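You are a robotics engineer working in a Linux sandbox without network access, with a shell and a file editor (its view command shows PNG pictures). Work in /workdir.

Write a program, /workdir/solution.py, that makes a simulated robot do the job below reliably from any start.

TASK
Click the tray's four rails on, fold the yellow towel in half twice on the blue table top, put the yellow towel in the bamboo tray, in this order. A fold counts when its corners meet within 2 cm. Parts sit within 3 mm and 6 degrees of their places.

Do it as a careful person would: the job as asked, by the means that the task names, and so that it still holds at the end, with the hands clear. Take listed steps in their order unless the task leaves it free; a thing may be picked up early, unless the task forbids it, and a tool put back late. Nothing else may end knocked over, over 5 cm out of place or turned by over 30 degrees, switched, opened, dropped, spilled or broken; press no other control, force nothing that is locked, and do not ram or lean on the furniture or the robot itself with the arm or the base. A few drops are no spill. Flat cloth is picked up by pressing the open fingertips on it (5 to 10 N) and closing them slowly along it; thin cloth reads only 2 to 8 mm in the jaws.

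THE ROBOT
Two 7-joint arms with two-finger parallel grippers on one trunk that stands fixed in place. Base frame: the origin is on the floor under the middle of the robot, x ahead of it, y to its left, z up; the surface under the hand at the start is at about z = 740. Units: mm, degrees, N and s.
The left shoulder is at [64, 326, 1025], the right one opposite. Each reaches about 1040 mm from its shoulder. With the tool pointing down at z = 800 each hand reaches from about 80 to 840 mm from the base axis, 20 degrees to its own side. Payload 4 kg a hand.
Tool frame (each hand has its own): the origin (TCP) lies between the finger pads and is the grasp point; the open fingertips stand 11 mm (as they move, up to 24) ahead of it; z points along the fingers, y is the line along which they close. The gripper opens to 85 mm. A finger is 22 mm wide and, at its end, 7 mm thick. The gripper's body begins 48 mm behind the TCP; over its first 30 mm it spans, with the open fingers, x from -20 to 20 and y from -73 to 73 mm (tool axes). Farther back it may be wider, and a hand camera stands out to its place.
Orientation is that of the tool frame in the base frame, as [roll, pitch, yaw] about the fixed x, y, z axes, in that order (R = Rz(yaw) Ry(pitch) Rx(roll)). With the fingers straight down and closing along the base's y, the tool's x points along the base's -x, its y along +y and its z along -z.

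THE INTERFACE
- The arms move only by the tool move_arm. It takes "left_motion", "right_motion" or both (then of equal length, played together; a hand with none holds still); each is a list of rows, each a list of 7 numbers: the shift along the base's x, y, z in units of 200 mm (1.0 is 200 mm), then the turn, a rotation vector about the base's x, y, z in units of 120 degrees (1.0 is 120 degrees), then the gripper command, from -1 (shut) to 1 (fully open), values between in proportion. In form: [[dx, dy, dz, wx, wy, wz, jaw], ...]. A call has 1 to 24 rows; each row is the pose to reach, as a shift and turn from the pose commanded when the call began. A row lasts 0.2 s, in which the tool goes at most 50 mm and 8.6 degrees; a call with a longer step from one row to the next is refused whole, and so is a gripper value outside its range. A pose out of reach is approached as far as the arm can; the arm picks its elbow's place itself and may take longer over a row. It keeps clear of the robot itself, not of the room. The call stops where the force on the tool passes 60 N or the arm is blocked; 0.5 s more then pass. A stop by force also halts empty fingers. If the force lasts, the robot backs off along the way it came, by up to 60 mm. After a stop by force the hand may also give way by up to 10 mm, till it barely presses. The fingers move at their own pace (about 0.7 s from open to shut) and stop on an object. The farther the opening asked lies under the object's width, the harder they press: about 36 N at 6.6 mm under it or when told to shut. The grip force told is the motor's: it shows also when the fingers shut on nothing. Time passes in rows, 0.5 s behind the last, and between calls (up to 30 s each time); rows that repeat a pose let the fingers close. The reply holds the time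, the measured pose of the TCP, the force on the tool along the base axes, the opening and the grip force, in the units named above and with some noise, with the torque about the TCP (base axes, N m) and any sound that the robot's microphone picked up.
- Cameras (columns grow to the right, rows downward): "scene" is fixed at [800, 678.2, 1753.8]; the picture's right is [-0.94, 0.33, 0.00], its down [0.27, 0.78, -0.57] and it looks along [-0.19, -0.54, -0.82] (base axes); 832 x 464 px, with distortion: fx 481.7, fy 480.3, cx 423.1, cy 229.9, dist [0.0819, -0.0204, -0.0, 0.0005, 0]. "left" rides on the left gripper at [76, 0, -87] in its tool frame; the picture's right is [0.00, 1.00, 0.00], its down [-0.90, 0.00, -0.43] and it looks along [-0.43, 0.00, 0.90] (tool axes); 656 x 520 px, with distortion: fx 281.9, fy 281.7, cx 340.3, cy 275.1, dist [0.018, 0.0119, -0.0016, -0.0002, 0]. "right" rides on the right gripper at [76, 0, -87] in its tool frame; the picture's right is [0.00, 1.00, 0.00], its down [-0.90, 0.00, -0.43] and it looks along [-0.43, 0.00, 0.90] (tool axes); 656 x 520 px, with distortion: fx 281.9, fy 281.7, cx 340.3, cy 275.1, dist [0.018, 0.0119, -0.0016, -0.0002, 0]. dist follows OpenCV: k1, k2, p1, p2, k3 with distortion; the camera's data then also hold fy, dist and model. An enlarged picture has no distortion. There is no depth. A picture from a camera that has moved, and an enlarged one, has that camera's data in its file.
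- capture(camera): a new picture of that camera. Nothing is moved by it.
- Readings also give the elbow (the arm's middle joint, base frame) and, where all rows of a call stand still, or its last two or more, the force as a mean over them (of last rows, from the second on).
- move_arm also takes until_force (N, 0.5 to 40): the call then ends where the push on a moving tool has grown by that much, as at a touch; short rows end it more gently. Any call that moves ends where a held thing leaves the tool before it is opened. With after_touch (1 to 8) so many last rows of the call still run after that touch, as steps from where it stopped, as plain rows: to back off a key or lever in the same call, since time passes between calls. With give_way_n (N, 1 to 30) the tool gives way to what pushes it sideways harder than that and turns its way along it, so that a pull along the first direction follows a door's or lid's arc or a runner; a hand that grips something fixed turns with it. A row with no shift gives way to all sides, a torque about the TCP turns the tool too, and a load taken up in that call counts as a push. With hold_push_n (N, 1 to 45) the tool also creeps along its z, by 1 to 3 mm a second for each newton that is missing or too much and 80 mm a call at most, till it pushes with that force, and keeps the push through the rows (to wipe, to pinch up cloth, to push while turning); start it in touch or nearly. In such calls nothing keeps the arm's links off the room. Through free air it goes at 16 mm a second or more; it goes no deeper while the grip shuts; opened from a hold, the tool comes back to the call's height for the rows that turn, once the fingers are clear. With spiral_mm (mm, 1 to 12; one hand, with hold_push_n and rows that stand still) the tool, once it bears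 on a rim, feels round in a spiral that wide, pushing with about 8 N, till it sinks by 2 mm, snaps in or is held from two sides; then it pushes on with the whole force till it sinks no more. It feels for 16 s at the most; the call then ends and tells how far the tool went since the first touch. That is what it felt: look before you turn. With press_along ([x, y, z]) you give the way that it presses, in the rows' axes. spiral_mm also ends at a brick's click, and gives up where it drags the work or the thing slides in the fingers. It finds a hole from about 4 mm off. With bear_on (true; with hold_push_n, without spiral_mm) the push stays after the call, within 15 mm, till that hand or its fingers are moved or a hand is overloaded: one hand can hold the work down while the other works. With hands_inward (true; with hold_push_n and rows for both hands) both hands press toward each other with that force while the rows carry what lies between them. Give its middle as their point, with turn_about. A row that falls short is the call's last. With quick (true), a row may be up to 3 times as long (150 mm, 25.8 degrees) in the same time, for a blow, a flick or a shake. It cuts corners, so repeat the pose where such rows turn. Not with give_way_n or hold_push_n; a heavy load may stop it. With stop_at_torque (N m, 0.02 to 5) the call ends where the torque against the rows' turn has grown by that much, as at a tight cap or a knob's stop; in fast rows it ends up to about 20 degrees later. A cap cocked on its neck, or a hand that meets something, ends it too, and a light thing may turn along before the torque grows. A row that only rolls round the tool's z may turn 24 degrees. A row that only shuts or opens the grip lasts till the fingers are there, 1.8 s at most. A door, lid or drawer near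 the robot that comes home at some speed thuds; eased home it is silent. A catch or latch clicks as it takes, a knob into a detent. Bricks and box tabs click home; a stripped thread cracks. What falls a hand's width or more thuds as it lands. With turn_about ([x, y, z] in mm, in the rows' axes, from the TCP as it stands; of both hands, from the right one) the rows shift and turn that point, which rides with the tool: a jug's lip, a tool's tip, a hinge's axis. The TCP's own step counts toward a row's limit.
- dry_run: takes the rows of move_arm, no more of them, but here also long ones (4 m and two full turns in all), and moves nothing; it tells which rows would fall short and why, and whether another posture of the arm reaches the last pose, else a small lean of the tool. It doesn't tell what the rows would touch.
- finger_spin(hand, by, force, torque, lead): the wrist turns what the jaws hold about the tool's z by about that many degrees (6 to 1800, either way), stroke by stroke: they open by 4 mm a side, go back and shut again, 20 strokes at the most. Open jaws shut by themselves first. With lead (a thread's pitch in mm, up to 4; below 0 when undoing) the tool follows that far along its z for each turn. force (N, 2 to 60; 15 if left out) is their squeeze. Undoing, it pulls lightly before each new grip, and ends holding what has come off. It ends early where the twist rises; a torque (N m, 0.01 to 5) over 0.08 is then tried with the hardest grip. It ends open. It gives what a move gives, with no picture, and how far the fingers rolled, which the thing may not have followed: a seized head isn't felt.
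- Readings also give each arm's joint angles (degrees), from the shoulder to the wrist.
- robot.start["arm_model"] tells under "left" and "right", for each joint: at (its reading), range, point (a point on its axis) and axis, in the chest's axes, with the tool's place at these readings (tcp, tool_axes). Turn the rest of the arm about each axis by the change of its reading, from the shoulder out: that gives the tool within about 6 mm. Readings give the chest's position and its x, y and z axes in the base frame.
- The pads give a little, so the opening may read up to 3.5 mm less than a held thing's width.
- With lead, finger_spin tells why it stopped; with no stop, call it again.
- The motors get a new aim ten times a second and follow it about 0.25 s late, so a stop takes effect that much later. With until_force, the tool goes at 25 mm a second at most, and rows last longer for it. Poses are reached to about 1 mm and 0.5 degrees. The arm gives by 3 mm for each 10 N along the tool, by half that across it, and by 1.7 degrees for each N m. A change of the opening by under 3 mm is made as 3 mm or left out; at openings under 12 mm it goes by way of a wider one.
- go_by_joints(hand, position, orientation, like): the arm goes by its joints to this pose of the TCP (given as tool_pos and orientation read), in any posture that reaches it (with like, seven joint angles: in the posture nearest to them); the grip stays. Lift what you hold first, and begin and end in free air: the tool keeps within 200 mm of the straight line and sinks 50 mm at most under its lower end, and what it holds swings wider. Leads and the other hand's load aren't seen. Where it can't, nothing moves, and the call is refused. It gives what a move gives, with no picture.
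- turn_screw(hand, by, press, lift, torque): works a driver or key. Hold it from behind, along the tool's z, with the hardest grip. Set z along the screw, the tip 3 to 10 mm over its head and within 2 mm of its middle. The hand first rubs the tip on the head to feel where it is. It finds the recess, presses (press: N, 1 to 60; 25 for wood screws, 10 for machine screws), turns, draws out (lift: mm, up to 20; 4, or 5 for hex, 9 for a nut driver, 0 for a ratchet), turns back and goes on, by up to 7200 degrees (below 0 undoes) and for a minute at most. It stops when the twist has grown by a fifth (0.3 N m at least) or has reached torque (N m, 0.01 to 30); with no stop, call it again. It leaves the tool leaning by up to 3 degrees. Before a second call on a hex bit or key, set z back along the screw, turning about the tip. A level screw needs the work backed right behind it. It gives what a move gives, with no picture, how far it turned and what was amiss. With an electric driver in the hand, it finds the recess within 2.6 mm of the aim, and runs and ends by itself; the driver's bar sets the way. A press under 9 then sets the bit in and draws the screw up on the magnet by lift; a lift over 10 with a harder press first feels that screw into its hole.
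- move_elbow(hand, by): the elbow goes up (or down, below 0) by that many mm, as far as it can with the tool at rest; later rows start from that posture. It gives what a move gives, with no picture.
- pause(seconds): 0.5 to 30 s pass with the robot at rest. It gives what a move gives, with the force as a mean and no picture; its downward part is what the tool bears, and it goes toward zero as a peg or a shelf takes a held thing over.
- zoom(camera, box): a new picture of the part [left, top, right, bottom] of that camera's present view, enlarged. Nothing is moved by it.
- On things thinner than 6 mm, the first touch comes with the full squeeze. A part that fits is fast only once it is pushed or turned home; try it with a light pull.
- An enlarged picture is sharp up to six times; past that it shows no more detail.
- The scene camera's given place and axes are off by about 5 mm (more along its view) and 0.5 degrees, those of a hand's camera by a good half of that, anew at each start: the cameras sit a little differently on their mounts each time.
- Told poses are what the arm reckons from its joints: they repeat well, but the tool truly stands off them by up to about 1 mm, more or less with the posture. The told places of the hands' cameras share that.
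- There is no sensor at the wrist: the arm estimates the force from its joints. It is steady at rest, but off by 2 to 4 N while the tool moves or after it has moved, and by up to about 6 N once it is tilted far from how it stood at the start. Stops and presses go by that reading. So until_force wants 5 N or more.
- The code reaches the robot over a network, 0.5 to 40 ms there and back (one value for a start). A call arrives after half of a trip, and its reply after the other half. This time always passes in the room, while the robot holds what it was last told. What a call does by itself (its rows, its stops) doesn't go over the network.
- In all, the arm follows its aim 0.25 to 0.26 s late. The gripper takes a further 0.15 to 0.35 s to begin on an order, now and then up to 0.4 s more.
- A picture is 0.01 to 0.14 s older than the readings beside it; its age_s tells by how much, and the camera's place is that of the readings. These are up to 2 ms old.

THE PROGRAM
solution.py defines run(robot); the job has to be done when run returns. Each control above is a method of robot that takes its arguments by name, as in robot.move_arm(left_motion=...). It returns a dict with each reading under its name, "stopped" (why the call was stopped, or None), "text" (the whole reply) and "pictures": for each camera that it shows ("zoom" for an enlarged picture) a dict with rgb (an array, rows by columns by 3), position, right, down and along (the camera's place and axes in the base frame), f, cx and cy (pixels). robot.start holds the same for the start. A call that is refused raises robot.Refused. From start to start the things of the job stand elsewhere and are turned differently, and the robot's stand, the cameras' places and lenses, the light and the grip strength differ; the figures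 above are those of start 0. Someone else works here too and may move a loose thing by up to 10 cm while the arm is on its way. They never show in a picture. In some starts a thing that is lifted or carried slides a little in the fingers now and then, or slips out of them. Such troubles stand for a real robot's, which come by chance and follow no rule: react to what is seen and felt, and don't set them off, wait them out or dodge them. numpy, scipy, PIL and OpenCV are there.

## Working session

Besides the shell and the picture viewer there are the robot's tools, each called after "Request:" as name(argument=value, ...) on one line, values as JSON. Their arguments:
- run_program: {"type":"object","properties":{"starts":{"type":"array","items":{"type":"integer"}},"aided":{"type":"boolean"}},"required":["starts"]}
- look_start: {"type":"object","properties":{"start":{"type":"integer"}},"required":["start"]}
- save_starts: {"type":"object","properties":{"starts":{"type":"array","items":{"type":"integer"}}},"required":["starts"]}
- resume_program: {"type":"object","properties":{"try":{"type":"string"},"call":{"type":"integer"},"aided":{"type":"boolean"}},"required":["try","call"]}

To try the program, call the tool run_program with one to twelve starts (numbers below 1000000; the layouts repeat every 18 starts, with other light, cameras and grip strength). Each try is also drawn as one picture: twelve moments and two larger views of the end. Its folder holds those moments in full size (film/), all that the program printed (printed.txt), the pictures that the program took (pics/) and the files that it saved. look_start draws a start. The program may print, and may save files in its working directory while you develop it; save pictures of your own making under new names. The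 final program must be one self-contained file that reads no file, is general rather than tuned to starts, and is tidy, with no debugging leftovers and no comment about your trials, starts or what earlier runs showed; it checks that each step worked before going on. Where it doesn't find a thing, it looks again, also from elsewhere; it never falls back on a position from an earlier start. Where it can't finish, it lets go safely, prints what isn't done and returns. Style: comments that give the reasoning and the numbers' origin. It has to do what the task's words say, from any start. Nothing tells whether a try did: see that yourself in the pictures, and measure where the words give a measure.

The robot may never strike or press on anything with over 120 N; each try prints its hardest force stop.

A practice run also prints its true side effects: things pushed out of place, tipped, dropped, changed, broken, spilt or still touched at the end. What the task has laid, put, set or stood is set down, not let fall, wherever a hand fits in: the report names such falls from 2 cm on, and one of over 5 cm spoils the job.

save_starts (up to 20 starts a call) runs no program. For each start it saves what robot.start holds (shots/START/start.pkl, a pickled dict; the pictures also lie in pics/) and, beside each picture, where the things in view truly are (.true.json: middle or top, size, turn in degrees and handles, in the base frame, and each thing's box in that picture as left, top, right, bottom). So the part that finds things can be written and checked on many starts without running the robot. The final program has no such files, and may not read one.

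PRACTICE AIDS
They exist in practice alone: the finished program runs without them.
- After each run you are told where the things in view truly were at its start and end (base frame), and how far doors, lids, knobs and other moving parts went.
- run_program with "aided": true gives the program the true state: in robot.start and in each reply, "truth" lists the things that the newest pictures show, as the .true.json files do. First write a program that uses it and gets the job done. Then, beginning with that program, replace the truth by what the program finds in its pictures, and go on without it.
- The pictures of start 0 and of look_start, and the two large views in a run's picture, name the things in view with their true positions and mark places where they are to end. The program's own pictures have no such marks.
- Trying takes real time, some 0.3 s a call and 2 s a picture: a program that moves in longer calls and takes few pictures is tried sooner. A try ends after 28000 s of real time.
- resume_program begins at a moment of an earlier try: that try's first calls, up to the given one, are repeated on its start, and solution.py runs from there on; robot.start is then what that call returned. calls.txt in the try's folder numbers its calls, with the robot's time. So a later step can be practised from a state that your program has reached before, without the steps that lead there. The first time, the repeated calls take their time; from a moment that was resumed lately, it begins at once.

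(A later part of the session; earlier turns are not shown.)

View /workdir/pics/a.png

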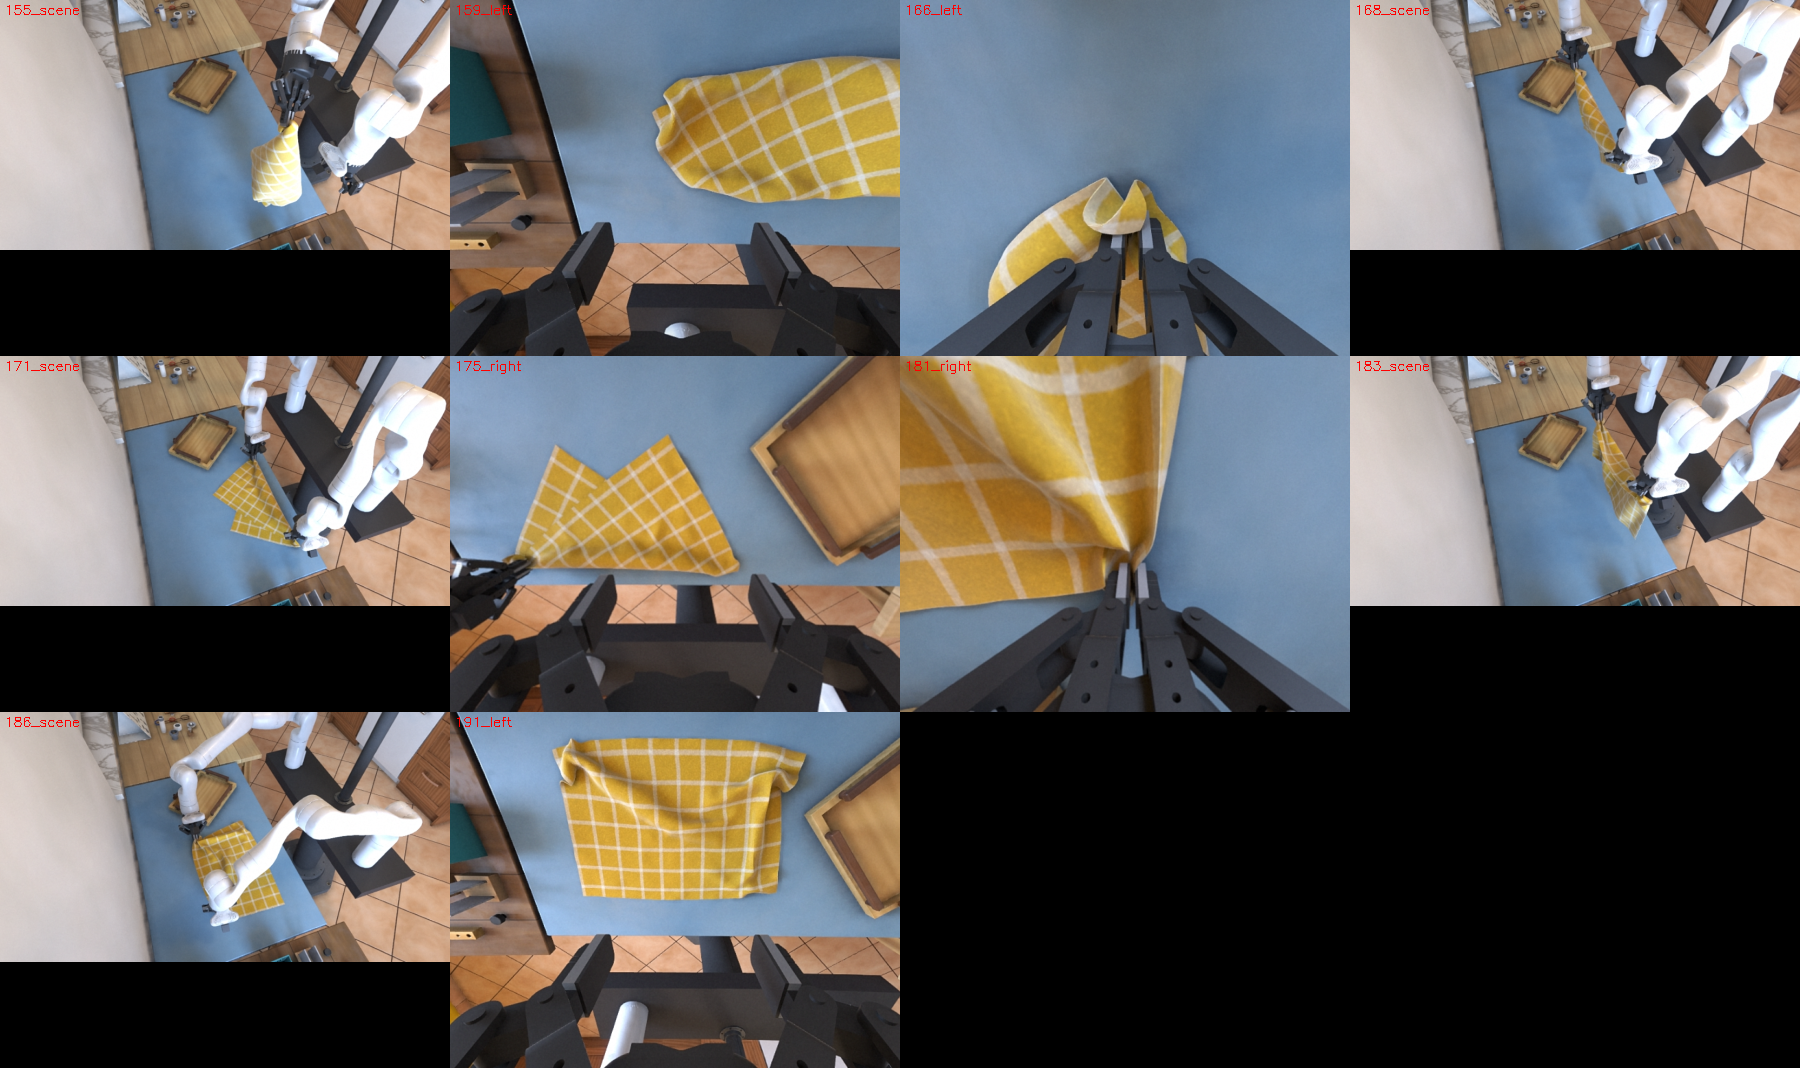

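```bash
cd /workdir; ls; ls dev runs; cat dev/lib.py
```

```text
dev
pics
runs
shots
solution.py
start0
dev:
base0.py
dbg.py
e1.py
e2.py
e3.py
e4.py
e5.py
e6.py
e7.py
e8.py
ex.py
ld.py
lib.py
mont.py
off.py
tray.py

runs:
002_start0
003_start0
004_start0
005_start12
005_start16
006_start0
007_start0
008_start0
009_start0
010_start0
011_start0
012_start0
013_start0
import cv2
import numpy as np
from scipy import ndimage
from scipy.optimize import least_squares
from scipy.spatial.transform import Rotation

HANDS = ("left", "right")
OTHER = {"left": "right", "right": "left"}
SIDE = {"left": 1.0, "right": -1.0}
SHOULDER = {"left": np.array([64.0, 326.0, 1025.0]), "right": np.array([64.0, -326.0, 1025.0])}
UPPER_ARM, FOREARM, WRIST = 421.0, 314.0, 310.0     # from the arm model; WRIST ends at the TCP
REACH = 705.0        # shoulder to wrist: 735 with a straight elbow, less a margin
TIP = 24.0           # nearly shut fingertips stand this far ahead of the TCP
TABLE_Z = 740.0


class Stuck(Exception):
    """A step could not be done; the text says which."""


def unit(v):
    v = np.asarray(v, float)
    return v / max(np.linalg.norm(v), 1e-9)


def way(deg):
    return np.array([np.cos(np.radians(deg)), np.sin(np.radians(deg))])


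def angle(v):
    return float(np.degrees(np.arctan2(v[1], v[0])))


def wrap(deg, period=360.0):
    return (deg + period / 2) % period - period / 2


def across(v):
    return np.array([-v[1], v[0]])


def at(xy, z):
    return np.array([xy[0], xy[1], z], float)


def dist(a, b):
    return float(np.linalg.norm(np.asarray(a, float) - np.asarray(b, float)))


# ---------------------------------------------------------------- the arms

def pose(point, heading, lean=(0.0, 0.0), opening=85.0):
    """A hand's state as [x, y, z, heading, lean x, lean y, opening].

    heading is the compass direction of the tool's x (the camera's side) with the fingers
    down; it is never wrapped, so that paths keep off the wrist's stop at about +-180.
    lean then tips the fingers toward that level direction by its length in degrees."""
    return np.array([*point, heading, *lean, opening], float)


def swing(lean):
    return Rotation.from_rotvec([lean[1], -lean[0], 0.0], degrees=True).as_matrix()


def axes(q):
    c, s = way(q[3])
    return swing(q[4:6]) @ np.array([[c, s, 0.0], [s, -c, 0.0], [0.0, 0.0, -1.0]])


def changed(q, point=None, heading=None, lean=None, opening=None, shift=(0, 0, 0)):
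    return pose((q[:3] if point is None else np.asarray(point, float)) + shift,
                q[3] if heading is None else heading, q[4:6] if lean is None else lean,
                q[6] if opening is None else opening)


def tip_of(q):
    return q[:3] + TIP * axes(q)[:, 2]


def tip_pose(tip, heading, lean=(0.0, 0.0), opening=85.0):
    """The pose that has the shut fingertips at that point."""
    q = pose(tip, heading, lean, opening)
    q[:3] -= TIP * axes(q)[:, 2]
    return q


def stretch(hand, q):
    return dist(q[:3] - WRIST * axes(q)[:, 2], SHOULDER[hand])


def in_reach(hand, q):
    """Whether the arm, elbow up, gets there without straightening or bending the wrist to its stop (117)."""
    span = stretch(hand, q)
    if not 300 < span <= REACH:
        return False
    z = axes(q)[:, 2]
    line = (q[:3] - WRIST * z - SHOULDER[hand]) / span
    at_wrist = np.arccos((span ** 2 + FOREARM ** 2 - UPPER_ARM ** 2) / (2 * span * FOREARM))
    forearm = line * np.cos(at_wrist) - unit(np.array([0, 0, 1.0]) - line[2] * line) * np.sin(at_wrist)
    return forearm @ z > np.cos(np.radians(107))


def reaching(hand, tip, heading, lean=(0.0, 0.0), opening=85.0):
    """Fingertips at tip, leaning away from the shoulder by as little as the reach demands."""
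    for extra in range(0, 90, 2):
        q = tip_pose(tip, heading, lean + extra * way(outward(hand, tip)), opening)
        if in_reach(hand, q):
            return q
    return tip_pose(tip, heading, lean, opening)


def outward(hand, point):
    return angle(np.asarray(point[:2]) - SHOULDER[hand][:2])


def heading_near(hand, point, heading, period=360.0):
    """The same heading, counted from the middle of the wrist's range (camera outward)."""
    middle = outward(hand, point)
    return middle + wrap(heading - middle, period)


class Arms:
    def __init__(self, robot):
        self.robot = robot
        self.reply = robot.start
        self.q = {h: pose((0, 0, 0), -180.0 * SIDE[h]) for h in HANDS}
        self.sounds = ""
        self.take(robot.start)

    def take(self, reply):
        """Rows are relative, so each call starts from the pose that was last measured."""
        self.reply = reply
        for h in HANDS:
            R = Rotation.from_euler("xyz", reply[h + "_orientation"], degrees=True).as_matrix()
            lean = unit(R[:2, 2]) * np.degrees(np.arccos(np.clip(-R[2, 2], -1, 1)))
            heading = angle((swing(lean).T @ R)[:2, 0])
            old = self.q[h]
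            self.q[h] = pose(reply[h + "_tool_pos"], old[3] + wrap(heading - old[3]), lean, old[6])
        return reply

    def width(self, hand):
        return self.reply[hand + "_grip_width"]

    def force(self, hand):
        return np.array(self.reply[hand + "_ft_force"], float)

    def rows(self, hand, states):
        start = self.q[hand]
        return [[*((q[:3] - start[:3]) / 200.0),
                 *(Rotation.from_matrix(axes(q) @ axes(start).T).as_rotvec(degrees=True) / 120.0),
                 float(np.clip(q[6] / 42.5 - 1, -1, 1))] for q in states]

    def move(self, step=42.0, turn=7.5, rest=0, **goals):
        """Go through one pose or a list of poses for each hand named, in rows of at most
        step mm and turn degrees; other keywords go to move_arm."""
        paths = {h: np.atleast_2d(goals.pop(h)) for h in HANDS if h in goals}
        states = {h: [] for h in paths}
        last = {h: self.q[h] for h in paths}
        for k in range(len(next(iter(paths.values())))):
            gaps = [paths[h][k] - last[h] for h in paths]
            n = int(np.ceil(max(max(np.linalg.norm(g[:3]) / step, np.linalg.norm(g[3:6]) / turn, 1)
                                for g in gaps)))
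            for h, gap in zip(paths, gaps):
                states[h] += [last[h] + gap * (i + 1) / n for i in range(n)]
                last[h] = paths[h][k]
        for h in paths:
            states[h] += [last[h]] * rest
        total = len(states[h])
        size = int(np.ceil(total / np.ceil(total / 20)))
        for i in range(0, total, size):
            part = {h: states[h][i:i + size] for h in paths}
            reply = self.robot.move_arm(**{h + "_motion": self.rows(h, part[h]) for h in paths}, **goals)
            for h in paths:
                self.q[h] = part[h][-1].copy()
            self.take(reply)
            if reply["stopped"] or "out of reach" in reply["text"]:
                return False
        return True

    def reset_posture(self, hand, q):
        """Go to q with the shoulder bent forward and the elbow up: all joints are mid-range there."""
        side, bearing = SIDE[hand], outward(hand, q)
        like = [-side * bearing, 25, 0, 85, 0, 70, -side * (q[3] - bearing)]
        self.q[hand] = changed(q, opening=self.q[hand][6])
        self.take(self.robot.go_by_joints(
            hand=hand, position=q[:3].tolist(), like=[float(a) for a in like],
            orientation=Rotation.from_matrix(axes(q)).as_euler("xyz", degrees=True).tolist()))

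    def grip(self, hand, opening):
        return self.move(**{hand: changed(self.q[hand], opening=opening)})


# ---------------------------------------------------------------- the cameras

class View:
    """A picture with its camera: maps between the base frame and pixels."""

    def __init__(self, picture, mount=np.zeros(6), opening=None):
        self.opening = opening          # of the gripper that carries the camera, if it shows
        self.rgb = np.ascontiguousarray(picture["rgb"])
        self.log = np.log(self.rgb.astype(np.float32) + 12.0)   # shade and colour cast become offsets
        self.told = (np.array(picture["position"], float),
                     np.array([picture["right"], picture["down"], picture["along"]], float))
        self.correct(mount)
        self.K = np.array([[picture["f"], 0, picture["cx"]],
                           [0, picture.get("fy", picture["f"]), picture["cy"]], [0, 0, 1.0]])
        self.lens = np.array(picture.get("dist", np.zeros(5)), float)

    def correct(self, mount):
        """mount: how far the camera truly sits off its told place (mm) and axes (degrees)."""
        place, R = self.told
        self.place = place + mount[:3] @ R
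        self.R = Rotation.from_rotvec(mount[3:], degrees=True).as_matrix() @ R

    def pixels(self, points):
        c = (np.asarray(points, float) - self.place) @ self.R.T
        depth = np.maximum(c[..., 2], 1e-3)
        x, y = np.clip(c[..., 0] / depth, -2.5, 2.5), np.clip(c[..., 1] / depth, -2.5, 2.5)
        k1, k2, p1, p2, k3 = self.lens
        r2 = x * x + y * y
        near = np.minimum(r2, 2.6)      # the lens polynomial only holds within the picture
        radial = 1 + near * (k1 + near * (k2 + near * k3))
        u = x * radial + 2 * p1 * x * y + p2 * (r2 + 2 * x * x)
        v = y * radial + 2 * p2 * x * y + p1 * (r2 + 2 * y * y)
        return np.stack([u * self.K[0, 0] + self.K[0, 2], v * self.K[1, 1] + self.K[1, 2]], -1)

    def rays(self, pixels):
        flat = cv2.undistortPoints(np.asarray(pixels, float).reshape(-1, 1, 2), self.K, self.lens)[:, 0]
        return np.column_stack([flat, np.ones(len(flat))]) @ self.R

    def on_level(self, pixels, z):
        rays = self.rays(pixels)
        return self.place + rays * ((z - self.place[2]) / rays[:, 2])[:, None]

    def sample(self, points, image=None):
        uv = self.pixels(points).astype(np.float32)
        return cv2.remap(self.rgb if image is None else image, uv[..., 0], uv[..., 1], cv2.INTER_LINEAR,
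                         borderMode=cv2.BORDER_REPLICATE)

    def shows(self, points):
        """Which points lie in the picture and are not behind the camera's own gripper."""
        uv = self.pixels(points)
        rows, cols = self.rgb.shape[:2]
        inside = (uv[..., 0] > 2) & (uv[..., 0] < cols - 3) & (uv[..., 1] > 2) & (uv[..., 1] < rows - 3)
        if self.opening is None:
            return inside
        # The fingertips begin 0.10 to 0.16 below the optical axis, the knuckles 0.33 below it.
        c = (np.asarray(points, float) - self.place) @ self.R.T
        side, low = np.abs(c[..., 0] / c[..., 2]), c[..., 1] / c[..., 2]
        gap = self.opening / 255.0
        fingers = (low > 0.07) & (side > gap - 0.03) & (side < gap + 0.16 + 1.2 * (low - 0.07))
        return inside & ~fingers & (low < 0.30)

    def edges(self, points, outward_, span):
        """For each point of an expected outline: how far out (mm) the colour changes most, and by how much."""
        steps = np.linspace(-span, span, 41)
        line = points[:, None] + steps[None, :, None] * outward_[:, None]
        profile = ndimage.gaussian_filter1d(self.sample(line, self.log), 1.0, axis=1)
        slope = np.linalg.norm(np.gradient(profile, steps, axis=1), axis=2)
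        k = np.clip(slope.argmax(1), 1, len(steps) - 2)
        a, b, c = (slope[np.arange(len(k)), k + i] for i in (-1, 0, 1))
        between = np.clip(0.5 * (a - c) / np.minimum(a - 2 * b + c, -1e-6), -1, 1)
        return steps[k] + between * (steps[1] - steps[0]), b


def grid(centre, heading, half, z, cell):
    """Points of a level rectangle; rows run along heading, columns to its left."""
    u = np.arange(-half[0], half[0] + cell / 2, cell)[:, None, None]
    v = np.arange(-half[1], half[1] + cell / 2, cell)[None, :, None]
    return at(centre, z) + u * at(way(heading), 0) + v * at(across(way(heading)), 0)
```

```bash
cd /workdir; cat dev/tray.py; cat dev/dbg.py; cat dev/ex.py; cat dev/off.py dev/ld.py dev/mont.py
```

```text
# ---------------------------------------------------------------- the tray

TRAY_HALF = np.array([150.0, 113.0])     # outer half length and half width
RIM = 14.0                               # width of the rim; the pins stand on its middle line
RIM_Z, PIN_Z, FLOOR_Z = 766.0, 776.0, 748.0
BAR_WIDE, BAR_THICK, POST = 15.0, 12.0, 14.0
RAIL_TALL = BAR_THICK + POST
LONG, SHORT = 210.0, 140.0
POST_IN = 10.0                           # a post's axis lies this far from the rail's end


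def slot(tray, k):
    """Middle, outward direction and rail length of side k of the tray (x, y, heading of its length)."""
    out = way(tray[2] + 90.0 * k)
    return tray[:2] + out * (TRAY_HALF[k % 2] - RIM / 2), out, (SHORT, LONG)[k % 2]


def search_tray(view, middle, half):
    """The place where the eight straight edges of the rim, outer and inner, fit best."""
    cell, best = 3.0, (0.0, None)
    reach = float(np.hypot(*half)) + 190
    level = grid(middle, 0, (reach, reach), RIM_Z, cell)
    flat = cv2.GaussianBlur(view.sample(level, view.log), (0, 0), 0.7)
    seen = view.shows(level).astype(np.float32)
    n = len(flat)
    for heading in np.arange(0.0, 180.0, 2.0):
        turn = cv2.getRotationMatrix2D(((n - 1) / 2, (n - 1) / 2), -heading, 1.0)
        image, valid = cv2.warpAffine(flat, turn, (n, n)), cv2.warpAffine(seen, turn, (n, n)) > 0.99
        slopes = [np.linalg.norm(np.gradient(image, axis=a), axis=2) for a in (0, 1)]
        score = np.zeros((n, n))
        for a in (0, 1):
            # An edge counts by its direction more than its strength: the inner ones are faint.
            edge = valid * np.clip((slopes[a] - 1.5 * slopes[1 - a]) / 0.06, 0, 1)
            line = ndimage.uniform_filter1d(edge, int(2 * (TRAY_HALF[1 - a] - RIM) / cell), axis=1 - a)
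            for gap in (TRAY_HALF[a], TRAY_HALF[a] - RIM):
                for sign in (1, -1):
                    score += np.sqrt(np.roll(line, int(round(sign * gap / cell)), axis=a).clip(0)) / 8
        i, j = np.unravel_index(score.argmax(), score.shape)
        if score[i, j] > best[0]:
            u, v = (np.array([i, j]) - (n - 1) / 2) * cell
            best = (score[i, j], np.array([*(middle + u * way(heading) + v * across(way(heading))), heading]))
    return best


def tray_outline(view, tray, filled, span):
    """Pixels on the tray's outline against the blue top, each with its side and height."""
    found = []
    for k in range(4):
        _, out, length = slot(tray, k)
        base = tray[:2] + out * TRAY_HALF[k % 2]
        outside = (view.place[:2] - base) @ out
        if abs(outside) < 6:
            continue
        z = TABLE_Z if outside > 0 else RIM_Z       # from outside, the wall's foot is the outline
        t = np.arange(-TRAY_HALF[1 - k % 2] + 6, TRAY_HALF[1 - k % 2] - 5, 4.0)
        if k in filled:
            t = t[np.abs(t) > length / 2 + 4]
        points = at(base, z) + t[:, None] * at(across(out), 0)
        normals = np.tile(at(out, 0), (len(t), 1))
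        offset, _ = view.edges(points, normals, span)
        points = points + offset[:, None] * normals
        sides = view.sample(points[:, None] + np.array([-2.5, 2.5])[None, :, None] * normals[:, None], view.log)
        blue = sides[..., 2] - sides[..., 0]
        wood = sides[:, 0, 1] - sides[:, 0, 2] > 0.6 * (sides[:, 0, 0] - sides[:, 0, 1])   # not a rail's red-brown
        good = view.shows(points) & (blue[:, 1] - blue[:, 0] > 0.4) & wood
        found += [(*uv, k, z) for uv in view.pixels(points[good])]
    return np.array(found).reshape(-1, 4)


def fit_tray(views, tray, filled=(), mount=None):
    """Refine the tray's pose on its outline. Given a mount and views from several headings, the
    camera's mounting error is solved with it. Returns pose, mount and the outline's support."""
    x = np.concatenate([tray, [0.0], [] if mount is None else mount])
    for span in (9.0, 4.0, 2.5):
        outlines = [tray_outline(v, x[:3], filled, span) for v in views]
        if sum(map(len, outlines)) < 20:
            return tray, mount, 0

        def misses(x):
            parts = []
            for view, o in zip(views, outlines):
                if mount is not None:
                    view.correct(x[4:])
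                if len(o):
                    side = o[:, 2].astype(int)
                    p = view.on_level(o[:, :2], o[:, 3])[:, :2] - x[:2]
                    parts.append((p * way(x[2] + 90.0 * side).T).sum(1) - TRAY_HALF[side % 2] - x[3])
            # x[3] takes up the blur of the edge; the mount is told to about 3 mm and 0.3 degrees.
            parts.append(x[3:] / np.array([0.3, 3, 3, 3, 0.3, 0.3, 0.3])[:len(x) - 3])
            return np.concatenate(parts)

        x = least_squares(misses, x, loss="soft_l1", f_scale=0.3).x
    side = np.concatenate([o[:, 2] for o in outlines]) % 2
    close = np.abs(misses(x)[:len(side)]) < 0.8
    support = min(int((close & (side == a)).sum()) for a in (0, 1))
    return x[:3], (None if mount is None else x[4:]), support


# ---- development only
import time as _time, pickle as _pickle, json as _json
_LOG = open('log.txt', 'w')
def log(*a):
    with np.printoptions(precision=1, suppress=True, linewidth=200):
        print(*a, file=_LOG, flush=True)
def truth(r, name):
    return [t for t in r.get('truth', []) if name in t['name'] and 'centre' in t]
def tw(robot, tag='', cam='scene'):
    r = robot.capture(camera=cam)
    t = truth(r, 'towel')
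    if not t: log(tag, 'towel unseen'); return None
    t = t[0]; c = np.array(t['own_corners'])
    log(tag, 'corners', c.tolist(), 'sides', np.linalg.norm(c - np.roll(c, 1, 0), axis=1).round(), 'open', t['lies_open'], 'top', t['top_z'])
    return c
def brief(A,h,tag=''):
    r=A.reply
    log('  ',tag,h,A.q[h],'w',A.width(h),'F',A.force(h),(r['stopped'] or '')[:60],{k:v for k,v in r.items() if 'heard' in k or 'reach' in k or 'felt' in k})

_move=Arms.move
def _m(self,*a,**k):
    ok=_move(self,*a,**k)
    if 'out of reach' in self.reply['text']:
        log('REACH',[l for l in self.reply['text'].split('\n') if 'out of reach' in l or 'joint angles' in l])
        if STRICT: raise Stuck('reach')
    return ok
STRICT=True
Arms.move=_m
def joints(A): log('    joints',np.round(A.reply['left_joint angles']),np.round(A.reply['right_joint angles']))
def pinch(A,h,xy,hd,span=50,top=775,push=7,n=10,strict=True):
    A.move(**{h:reaching(h,at(xy,top+80),hd,opening=span)})
    q=reaching(h,at(xy,top),hd,opening=span)
    A.move(**{h:q})
    A.move(**{h:changed(q,shift=(0,0,730-top))},step=5,until_force=6)
    A.move(**{h:[changed(A.q[h],opening=w) for w in np.linspace(span-3,0,n)]},rest=2,hold_push_n=push); brief(A,h,'shut')
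    if A.width(h)<0.8 and strict: raise Stuck('pinch')
def top(A,robot,h,xy,z=1050):
    A.move(**{h:reaching(h,at(xy,z),0)}); return tw(robot,'top',h)
def both(A,mid,dirn,gap,z,hl,hr,lean=15,**k):
    d=way(dirn)
    return dict(left=reaching('left',at(np.array(mid)+d*gap/2,z),hl,-lean*d,0),right=reaching('right',at(np.array(mid)-d*gap/2,z),hr,lean*d,0))
def path(A,steps,**k):
    A.move(left=[s['left'] for s in steps],right=[s['right'] for s in steps],**k); brief(A,'left'); brief(A,'right')
import json,glob,os,sys,pickle
import cv2,numpy as np
np.set_printoptions(precision=1,suppress=True,linewidth=200)
def loadpic(png):
    d=json.load(open(png[:-4]+'.json')); d['rgb']=cv2.imread(png)[...,::-1].copy(); return d
def show(name,ims,cols=3):
    ims=[(im if im.ndim==3 else np.dstack([im]*3)) for im in ims]
    ims=[(im*255 if im.dtype==bool else im).astype(np.uint8) for im in ims]
    H=max(i.shape[0] for i in ims); W=max(i.shape[1] for i in ims)
    ims=[np.pad(i,((0,H-i.shape[0]),(0,W-i.shape[1]),(0,0))) for i in ims]
    cols=min(cols,len(ims))
    ims+= [np.zeros((H,W,3),np.uint8)]*(-len(ims)%cols)
    cv2.imwrite('/workdir/pics/'+name+'.png',np.vstack([np.hstack(ims[i:i+cols]) for i in range(0,len(ims),cols)])[...,::-1])
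import sys; sys.path.insert(0,'/workdir/dev')
from off import *
for _f in ('lib','tray','rails','towel'):
    if os.path.exists(f'/workdir/dev/{_f}.py'): exec(compile(open(f'/workdir/dev/{_f}.py').read(),_f,'exec'))
def truths(s):
    T={}
    for c in ('scene','left','right'):
        for t in json.load(open(f'/workdir/shots/{s}/pics/000_{c}.true.json'))['things']:
            T[(t['name'],tuple(t.get('centre',t.get('top'))))]=t
    return list(T.values())
import sys,cv2,numpy as np,os
# usage: mont.py out cols width files...
out=sys.argv[1]; cols=int(sys.argv[2]); W=int(sys.argv[3]); fs=sys.argv[4:]
ims=[]
for f in fs:
    im=cv2.imread(f); h=int(im.shape[0]*W/im.shape[1]); im=cv2.resize(im,(W,h),interpolation=cv2.INTER_AREA if W<im.shape[1] else cv2.INTER_CUBIC)
    cv2.putText(im,os.path.basename(f)[:-4],(4,14),0,0.45,(0,0,255),1); ims.append(im)
rows=[]
for i in range(0,len(ims),cols):
    r=ims[i:i+cols]; H=max(x.shape[0] for x in r)
    r=[np.pad(x,((0,H-x.shape[0]),(0,0),(0,0))) for x in r]+[np.zeros((H,W,3),np.uint8)]*(cols-len(r))
    rows.append(np.hstack(r))
cv2.imwrite(out,np.vstack(rows))
```

```bash
cd /workdir; cat dev/e5.py; cat dev/e8.py; tail -5 runs/013_start0/calls.txt; ls runs/013_start0 runs/013_start0/pics
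```

```text
def brief(A,h):
    r=A.reply
    log('  ',h,A.q[h],'w',A.width(h),'F',A.force(h),r['stopped'],{k:v for k,v in r.items() if 'sound' in k or 'heard' in k or 'feel' in k or 'reach' in k or 'felt' in k})
def run(robot):
    A = Arms(robot)
    T = truth(robot.start,'bamboo')[0]; tray=np.array([*T['centre'][:2],T['yaw']-90]); c=tray[:2]
    V=[]
    for hd in (150,30,-90):
        A.move(right=pose(at(c,960),hd))
        V.append(View(robot.capture(camera='right')['pictures']['right'],opening=85))
    tray,mount,s=fit_tray(V,tray,mount=np.zeros(6)); log(tray,mount,s)
    rails=[([460,184],-9,LONG,1),([459,405],127+180,LONG,3),([584,247],-49+90,SHORT,0),([704,421],152+90,SHORT,2)]
    errs=[(0,0),(0,1.5),(1.5,0),(2,2)]
    for (c,n,L,k),err in zip(rails,errs):
        n=way(n); a=-across(n); g=np.array(c)-7*n-37*a
        hd=heading_near('left',g,angle(a),180); flip=abs(wrap(hd-angle(a)))>90
        A.move(left=pose(at(g,900),hd,opening=36),right=pose([480,-200,1000],0,(0,45),36))
        robot.capture(camera='left')
        A.move(left=pose(at(g,766),hd,opening=36)); A.grip('left',0); brief(A,'left')
        A.move(left=pose(at(g,880),hd,opening=0))
        H=np.array([480,20,900.]); hh=-180 if flip else 0
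        zl=np.array([0,-1,-1])/2**.5; zr=np.array([0,1,-1])/2**.5
        A.move(left=pose(H-18.5*zl-[37,0,0],hh,(0,-45),0)); brief(A,'left')
        G=H-12*zr+[8,0,0]
        A.move(right=pose(G-70*zr,0,(0,45),36)); brief(A,'right')
        r=robot.capture(camera='right'); log([ (t['centre'],t['yaw'],t['tilt']) for t in truth(r,'rail')])
        A.move(right=pose(G,0,(0,45),36),step=20); brief(A,'right')
        A.grip('right',0); brief(A,'right'); brief(A,'left')
        A.grip('left',36)
        A.move(left=changed(A.q['left'],shift=-100*zl)); brief(A,'right')
        m,out,_=slot(tray,k)
        hd=heading_near('right',m,angle(across(out)),180)
        A.move(right=pose(at(m+8*way(hd)-25*out,900),hd,opening=0),left=pose([450,250,950],0,opening=36))
        r=robot.capture(camera='right'); log([ (t['centre'],t['yaw'],t['tilt']) for t in truth(r,'rail')], m); brief(A,'right')
        p=m+(8+err[0])*way(hd)+err[1]*out
        A.move(right=pose(at(p,814),hd,opening=0)); brief(A,'right')
        A.move(right=pose(at(p,813),hd,opening=0)); brief(A,'right')
        robot.capture(camera='right')
        A.move(right=pose(at(p,790),hd,opening=0),step=2,until_force=8); brief(A,'right')
        q=A.q['right'].copy()
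        A.move(right=q,rest=8,hold_push_n=30); brief(A,'right'); log(A.reply['text'].split('chest')[0][-200:], A.reply['text'].split('chest')[-1])
        A.grip('right',36)
        A.move(right=pose(at(p,900),hd,opening=36))
        r=robot.capture(camera='right'); log([ (t['centre'],t['yaw'],t['tilt']) for t in truth(r,'rail')])
def run(robot):
    A = Arms(robot); A.q['right'][3]=0; A.q['left'][3]=0
    A.move(left=pose([400,480,1020],0))
    C=np.array([511,85.])
    pinch(A,'right',C+38*way(97),97,55); hr=97
    A.move(right=[reaching('right',[540,250,1000],hr,opening=0),reaching('right',[560,400,1250],hr,opening=0)],step=30); brief(A,'right'); c=tw(robot,'hang')
    A.move(right=reaching('right',[560,-30,900],hr,opening=0),step=20); brief(A,'right')
    A.move(left=pose([540,330,950],0)); c=tw(robot,'trail','left')
    t=tip_of(A.q['right']); i=np.argmax(np.linalg.norm(c-t,axis=1)); d=unit((t-c[i])[:2]); g=c[i,:2]+38*d
    hl=heading_near('left',g,angle(d),180)
    pinch(A,'left',g,hl,55); robot.capture(camera='left')
    gap=420; log(dist(t,at(g,740)))
    path(A,[both(A,[560,170],90,gap,1030,hl,hr,10)],step=25); c=tw(robot,'diag')
    path(A,[both(A,[720,170],90,gap,1010,hl,hr,10),both(A,[420,170],90,gap,755,hl,hr,10)],step=20); c=tw(robot,'laid')
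    A.grip('right',45); A.move(right=changed(A.q['right'],shift=(0,0,100)))
    c=top(A,robot,'right',[560,50],1000)
    j=[k for k in ((i+1)%4,(i+3)%4)]; j=min(j,key=lambda k:c[k,1])
    e=unit((c[i]-c[j])[:2]); n=across(e)*np.sign(across(e)@(c[(i+2)%4]-c[j])[:2]); g=c[j,:2]+22*e+26*n
    hr=heading_near('right',g,angle(e),180); log(g,e,n,hr)
    pinch(A,'right',g,hr,50); robot.capture(camera='right')
    gap=345; hr2=hr+wrap(90-angle(e))
    path(A,[both(A,[540,170],100,gap,900,hl,hr,10),both(A,[480,170],90,gap,1070,hl,hr2,10)],step=25); c=tw(robot,'edge')
    path(A,[both(A,[400,170],90,gap,1040,hl,hr2,10),both(A,[720,170],90,gap,755,hl,hr2,10)],step=20); c=tw(robot,'laid')
    A.move(left=changed(A.q['left'],opening=45),right=changed(A.q['right'],opening=45))
    A.move(left=changed(A.q['left'],shift=(0,0,100)),right=changed(A.q['right'],shift=(0,0,100)))
    A.move(right=pose([450,-280,1020],0))
    c=top(A,robot,'left',[580,170])
153 281.2 s move_arm
154 283.1 s move_arm
155 286.4 s move_arm
156 289.5 s move_arm
157 289.6 s capture
runs/013_start0:
calls.txt
film
film.png
log.txt
pics
printed.txt
solution.py

runs/013_start0/pics:
147_left.json
147_left.png
155_scene.json
155_scene.png
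159_left.json
159_left.png
166_left.json
166_left.png
168_scene.json
168_scene.png
171_scene.json
171_scene.png
175_right.json
175_right.png
181_right.json
181_right.png
183_scene.json
183_scene.png
186_scene.json
186_scene.png
191_left.json
191_left.png
```

View /workdir/runs/013_start0/pics/191_left.png

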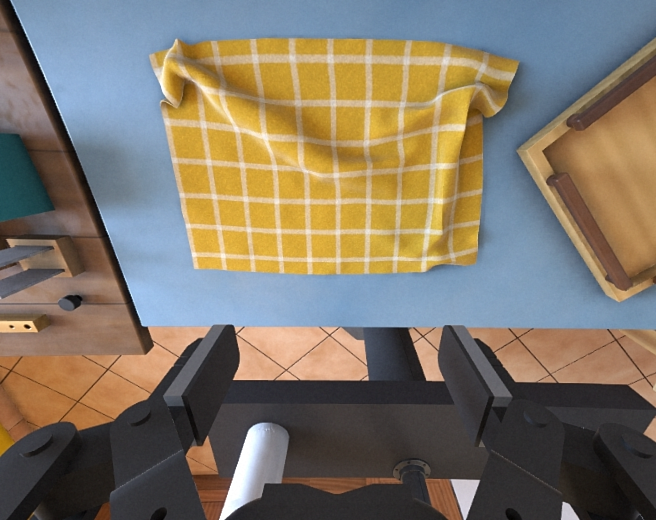

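View /workdir/runs/013_start0/film.png

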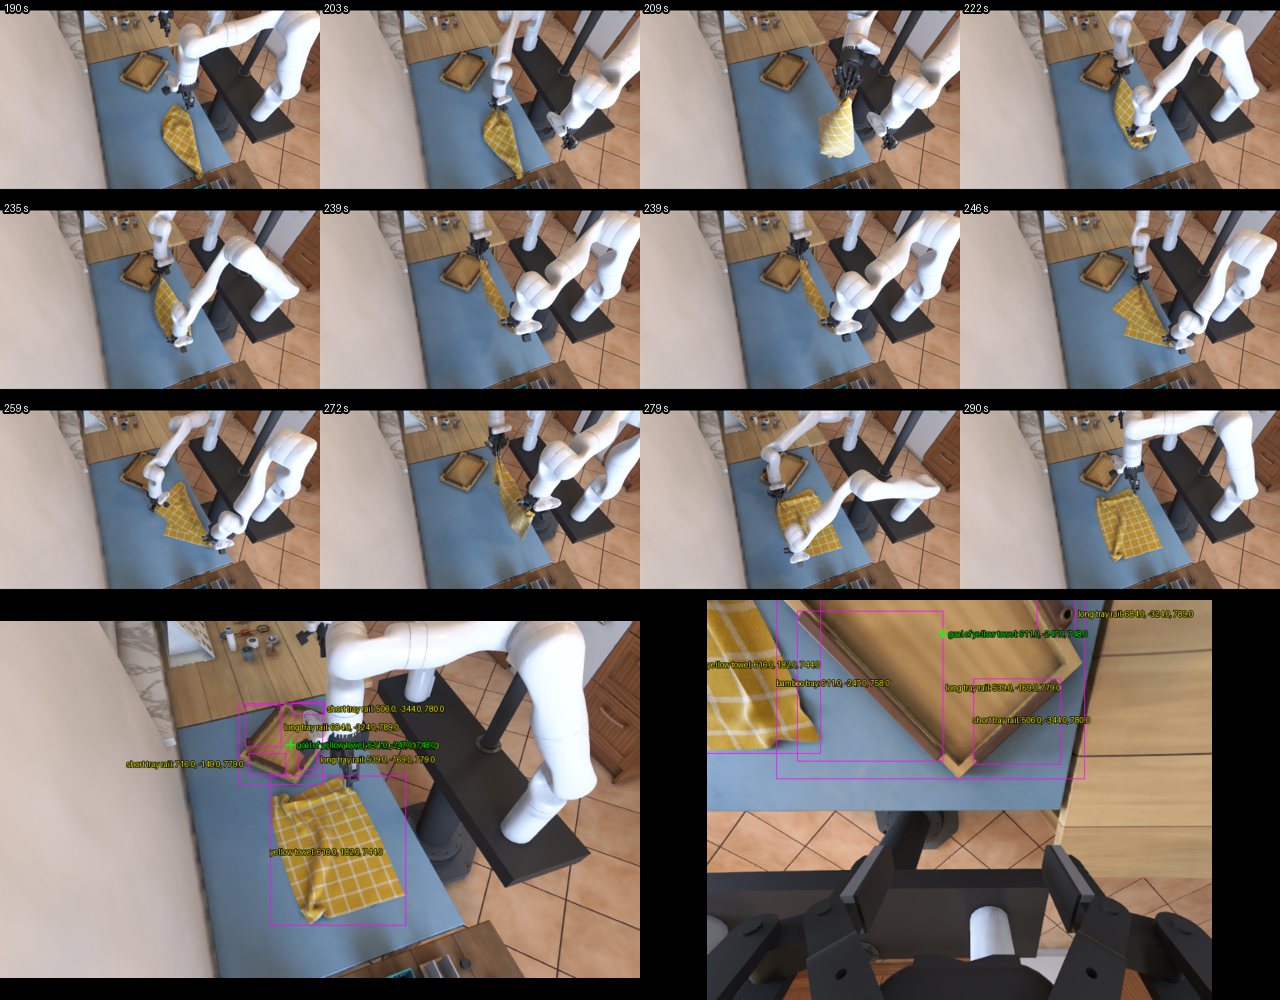

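```bash
cd /workdir; cat runs/013_start0/log.txt; cat shots/0/pics/000_scene.true.json | python3 -c "
import json,sys
d=json.load(sys.stdin)
for k,v in d.items():
    if k!='things': print(k,v)
for t in d['things']: print(t)"
```

```text
   shut right [508.9 124.4 765.5  96.7   0.7   0.2   0. ] w 2.5 F [ 0.6 -0.5  7.3]  {}
    right [ 545.6  380.8 1253.4   97.4   34.1   51.     0. ] w 2.5 F [ 0.6 -0.4 -0.1]  {}
hang corners [[553.0, 365.0, 885.0], [545.0, 375.0, 1229.0], [525.0, 436.0, 985.0], [574.0, 446.0, 790.0]] sides [127. 344. 252. 201.] open 0.12 top 1264.0
    right [560.2 -30.8 924.   97.   -0.1   0.4   0. ] w 2.5 F [ 0.6 -0.1 -1.9]  {}
trail corners [[550.0, 180.0, 741.0], [547.0, -50.0, 913.0], [514.0, 100.0, 741.0], [594.0, 376.0, 742.0]] sides [201. 287. 231. 287.] open 0.4 top 917.0
   shut left [593.5 337.7 765.6  85.2   0.8   0.    0. ] w 7.2 F [-0.8  0.1  6.6]  {}
402.734905377099
    left [ 557.4  384.7 1047.7   85.2   -0.6   -9.9    0. ] w 6.8 F [-0.5  0.4 -1.5]  {}
    right [ 561.2  -44.2 1052.7   97.1   -0.2   10.1    0. ] w 2.5 F [-0.5  0.2 -2.4]  {}
diag corners [[557.0, 264.0, 787.0], [549.0, -63.0, 1038.0], [564.0, 74.0, 775.0], [553.0, 418.0, 1041.0]] sides [297. 412. 297. 435.] open 0.17 top 1048.0
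    left [420.1 384.6 777.3  85.5  -0.1 -10.4   0. ] w 6.8 F [-0.9  0.3 -0.5]  {}
    right [420.7 -44.1 778.3  97.   -0.2  10.3   0. ] w 2.5 F [ 1.5 -0.9 -1.9]  {}
laid corners [[648.0, 266.0, 741.0], [411.0, -61.0, 758.0], [665.0, 76.0, 741.0], [436.0, 418.0, 765.0]] sides [262. 404. 289. 412.] open 0.56 top 778.0
top corners [[648.0, 266.0, 741.0], [395.0, -73.0, 741.0], [665.0, 76.0, 741.0], [437.0, 419.0, 765.0]] sides [262. 423. 308. 413.] open 0.58 top 775.0
[631.2  79.9] [-0.6  0.8] [-0.8 -0.6] 123.61290153962199
   shut right [633.5  81.4 765.6 123.6   0.6   0.4   0. ] w 3.2 F [ 0.5 -0.1  7. ]  {}
    left [ 480.2  346.6 1093.4   85.1   -0.1   -9.8    0. ] w 2.2 F [-2.3  0.4 -0.9]  {}
    right [ 477.4   -8.  1085.1   90.3   -0.5   10.     0. ] w 3.2 F [-2.  -1.9 -2.6]  {}
edge corners [[474.0, 394.0, 806.0], [485.0, -24.0, 829.0], [479.0, -24.0, 1056.0], [499.0, 387.0, 1070.0]] sides [265. 419. 227. 412.] open 0.19 top 1084.0
    left [720.3 347.  778.6  85.   -0.1 -10.1   0. ] w 2.2 F [-1.3  1.4  1. ]  {}
    right [719.3  -7.6 779.1  90.2   1.5  10.9   0. ] w 3.2 F [ 0.1  1.  -2.5]  {}
laid corners [[469.0, 407.0, 741.0], [481.0, -45.0, 741.0], [722.0, -23.0, 750.0], [734.0, 389.0, 752.0]] sides [266. 452. 242. 412.] open 0.84 top 772.0
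top corners [[469.0, 406.0, 741.0], [480.0, -45.0, 741.0], [738.0, -39.0, 741.0], [742.0, 394.0, 742.0]] sides [273. 451. 258. 433.] open 0.88 top 771.0
time_s 0.0
{'name': 'bamboo tray', 'centre': [610.0, -247.0, 758.0], 'size': [226.0, 300.0, 36.0], 'yaw': 133.0, 'tilt': 0, 'foot_top_z': [740.0, 776.0], 'box': [311, 107, 437, 212]}
{'name': 'long tray rail', 'centre': [459.0, 405.0, 747.0], 'size': [15.0, 210.0, 26.0], 'yaw': 127.0, 'tilt': 90, 'foot_top_z': [740.0, 755.0], 'box': [503, 312, 558, 399]}
{'name': 'long tray rail', 'centre': [460.0, 184.0, 747.0], 'size': [15.0, 210.0, 26.0], 'yaw': -9.0, 'tilt': 90, 'foot_top_z': [740.0, 755.0], 'box': [473, 231, 505, 309]}
{'name': 'short tray rail', 'centre': [704.0, 421.0, 747.0], 'size': [140.0, 15.0, 26.0], 'yaw': 152.0, 'tilt': 90, 'foot_top_z': [740.0, 755.0], 'box': [390, 388, 460, 413]}
{'name': 'short tray rail', 'centre': [584.0, 247.0, 747.0], 'size': [140.0, 15.0, 26.0], 'yaw': -49.0, 'tilt': 90, 'foot_top_z': [740.0, 755.0], 'box': [421, 288, 479, 326]}
{'name': 'yellow towel', 'centre': [619.0, 59.0, 760.0], 'corners': [[533.0, 140.0, 744.0], [592.0, -45.0, 763.0], [728.0, -18.0, 745.0], [679.0, 187.0, 741.0]], 'top_z': 809.0, 'own_corners': [[558.0, 159.0, 741.0], [555.0, 16.0, 741.0], [733.0, -3.0, 741.0], [679.0, 187.0, 741.0]], 'lies_open': 0.22, 'box': [357, 205, 454, 299]}
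{'name': 'blue table top', 'top': [670.0, 35.0, 740.0], 'size': [960.0, 615.0], 'yaw': 90.0}
{'name': 'bamboo tray', 'top': [610.0, -247.0, 748.0], 'size': [198.0, 272.0], 'yaw': -47.0}
{'name': 'cutlery divider', 'centre': [475.0, 610.0, 795.0], 'size': [48.0, 4.0, 102.0], 'yaw': -90.0, 'tilt': 0, 'foot_top_z': [744.0, 846.0], 'box': [568, 433, 598, 469]}
{'name': 'cutlery divider', 'centre': [511.0, 610.0, 795.0], 'size': [48.0, 4.0, 102.0], 'yaw': -90.0, 'tilt': 0, 'foot_top_z': [744.0, 846.0], 'box': [551, 440, 577, 468]}
{'name': 'divider packing', 'centre': [493.0, 610.0, 752.0], 'size': [64.0, 60.0, 24.0], 'yaw': -90.0, 'tilt': 0, 'foot_top_z': [740.0, 764.0], 'box': [543, 436, 589, 468]}
{'name': 'drain bung', 'centre': [413.0, 610.0, 751.0], 'size': [24.0, 24.0, 22.0], 'yaw': -90.0, 'tilt': 0, 'foot_top_z': [740.0, 762.0], 'box': [597, 438, 613, 454]}
```

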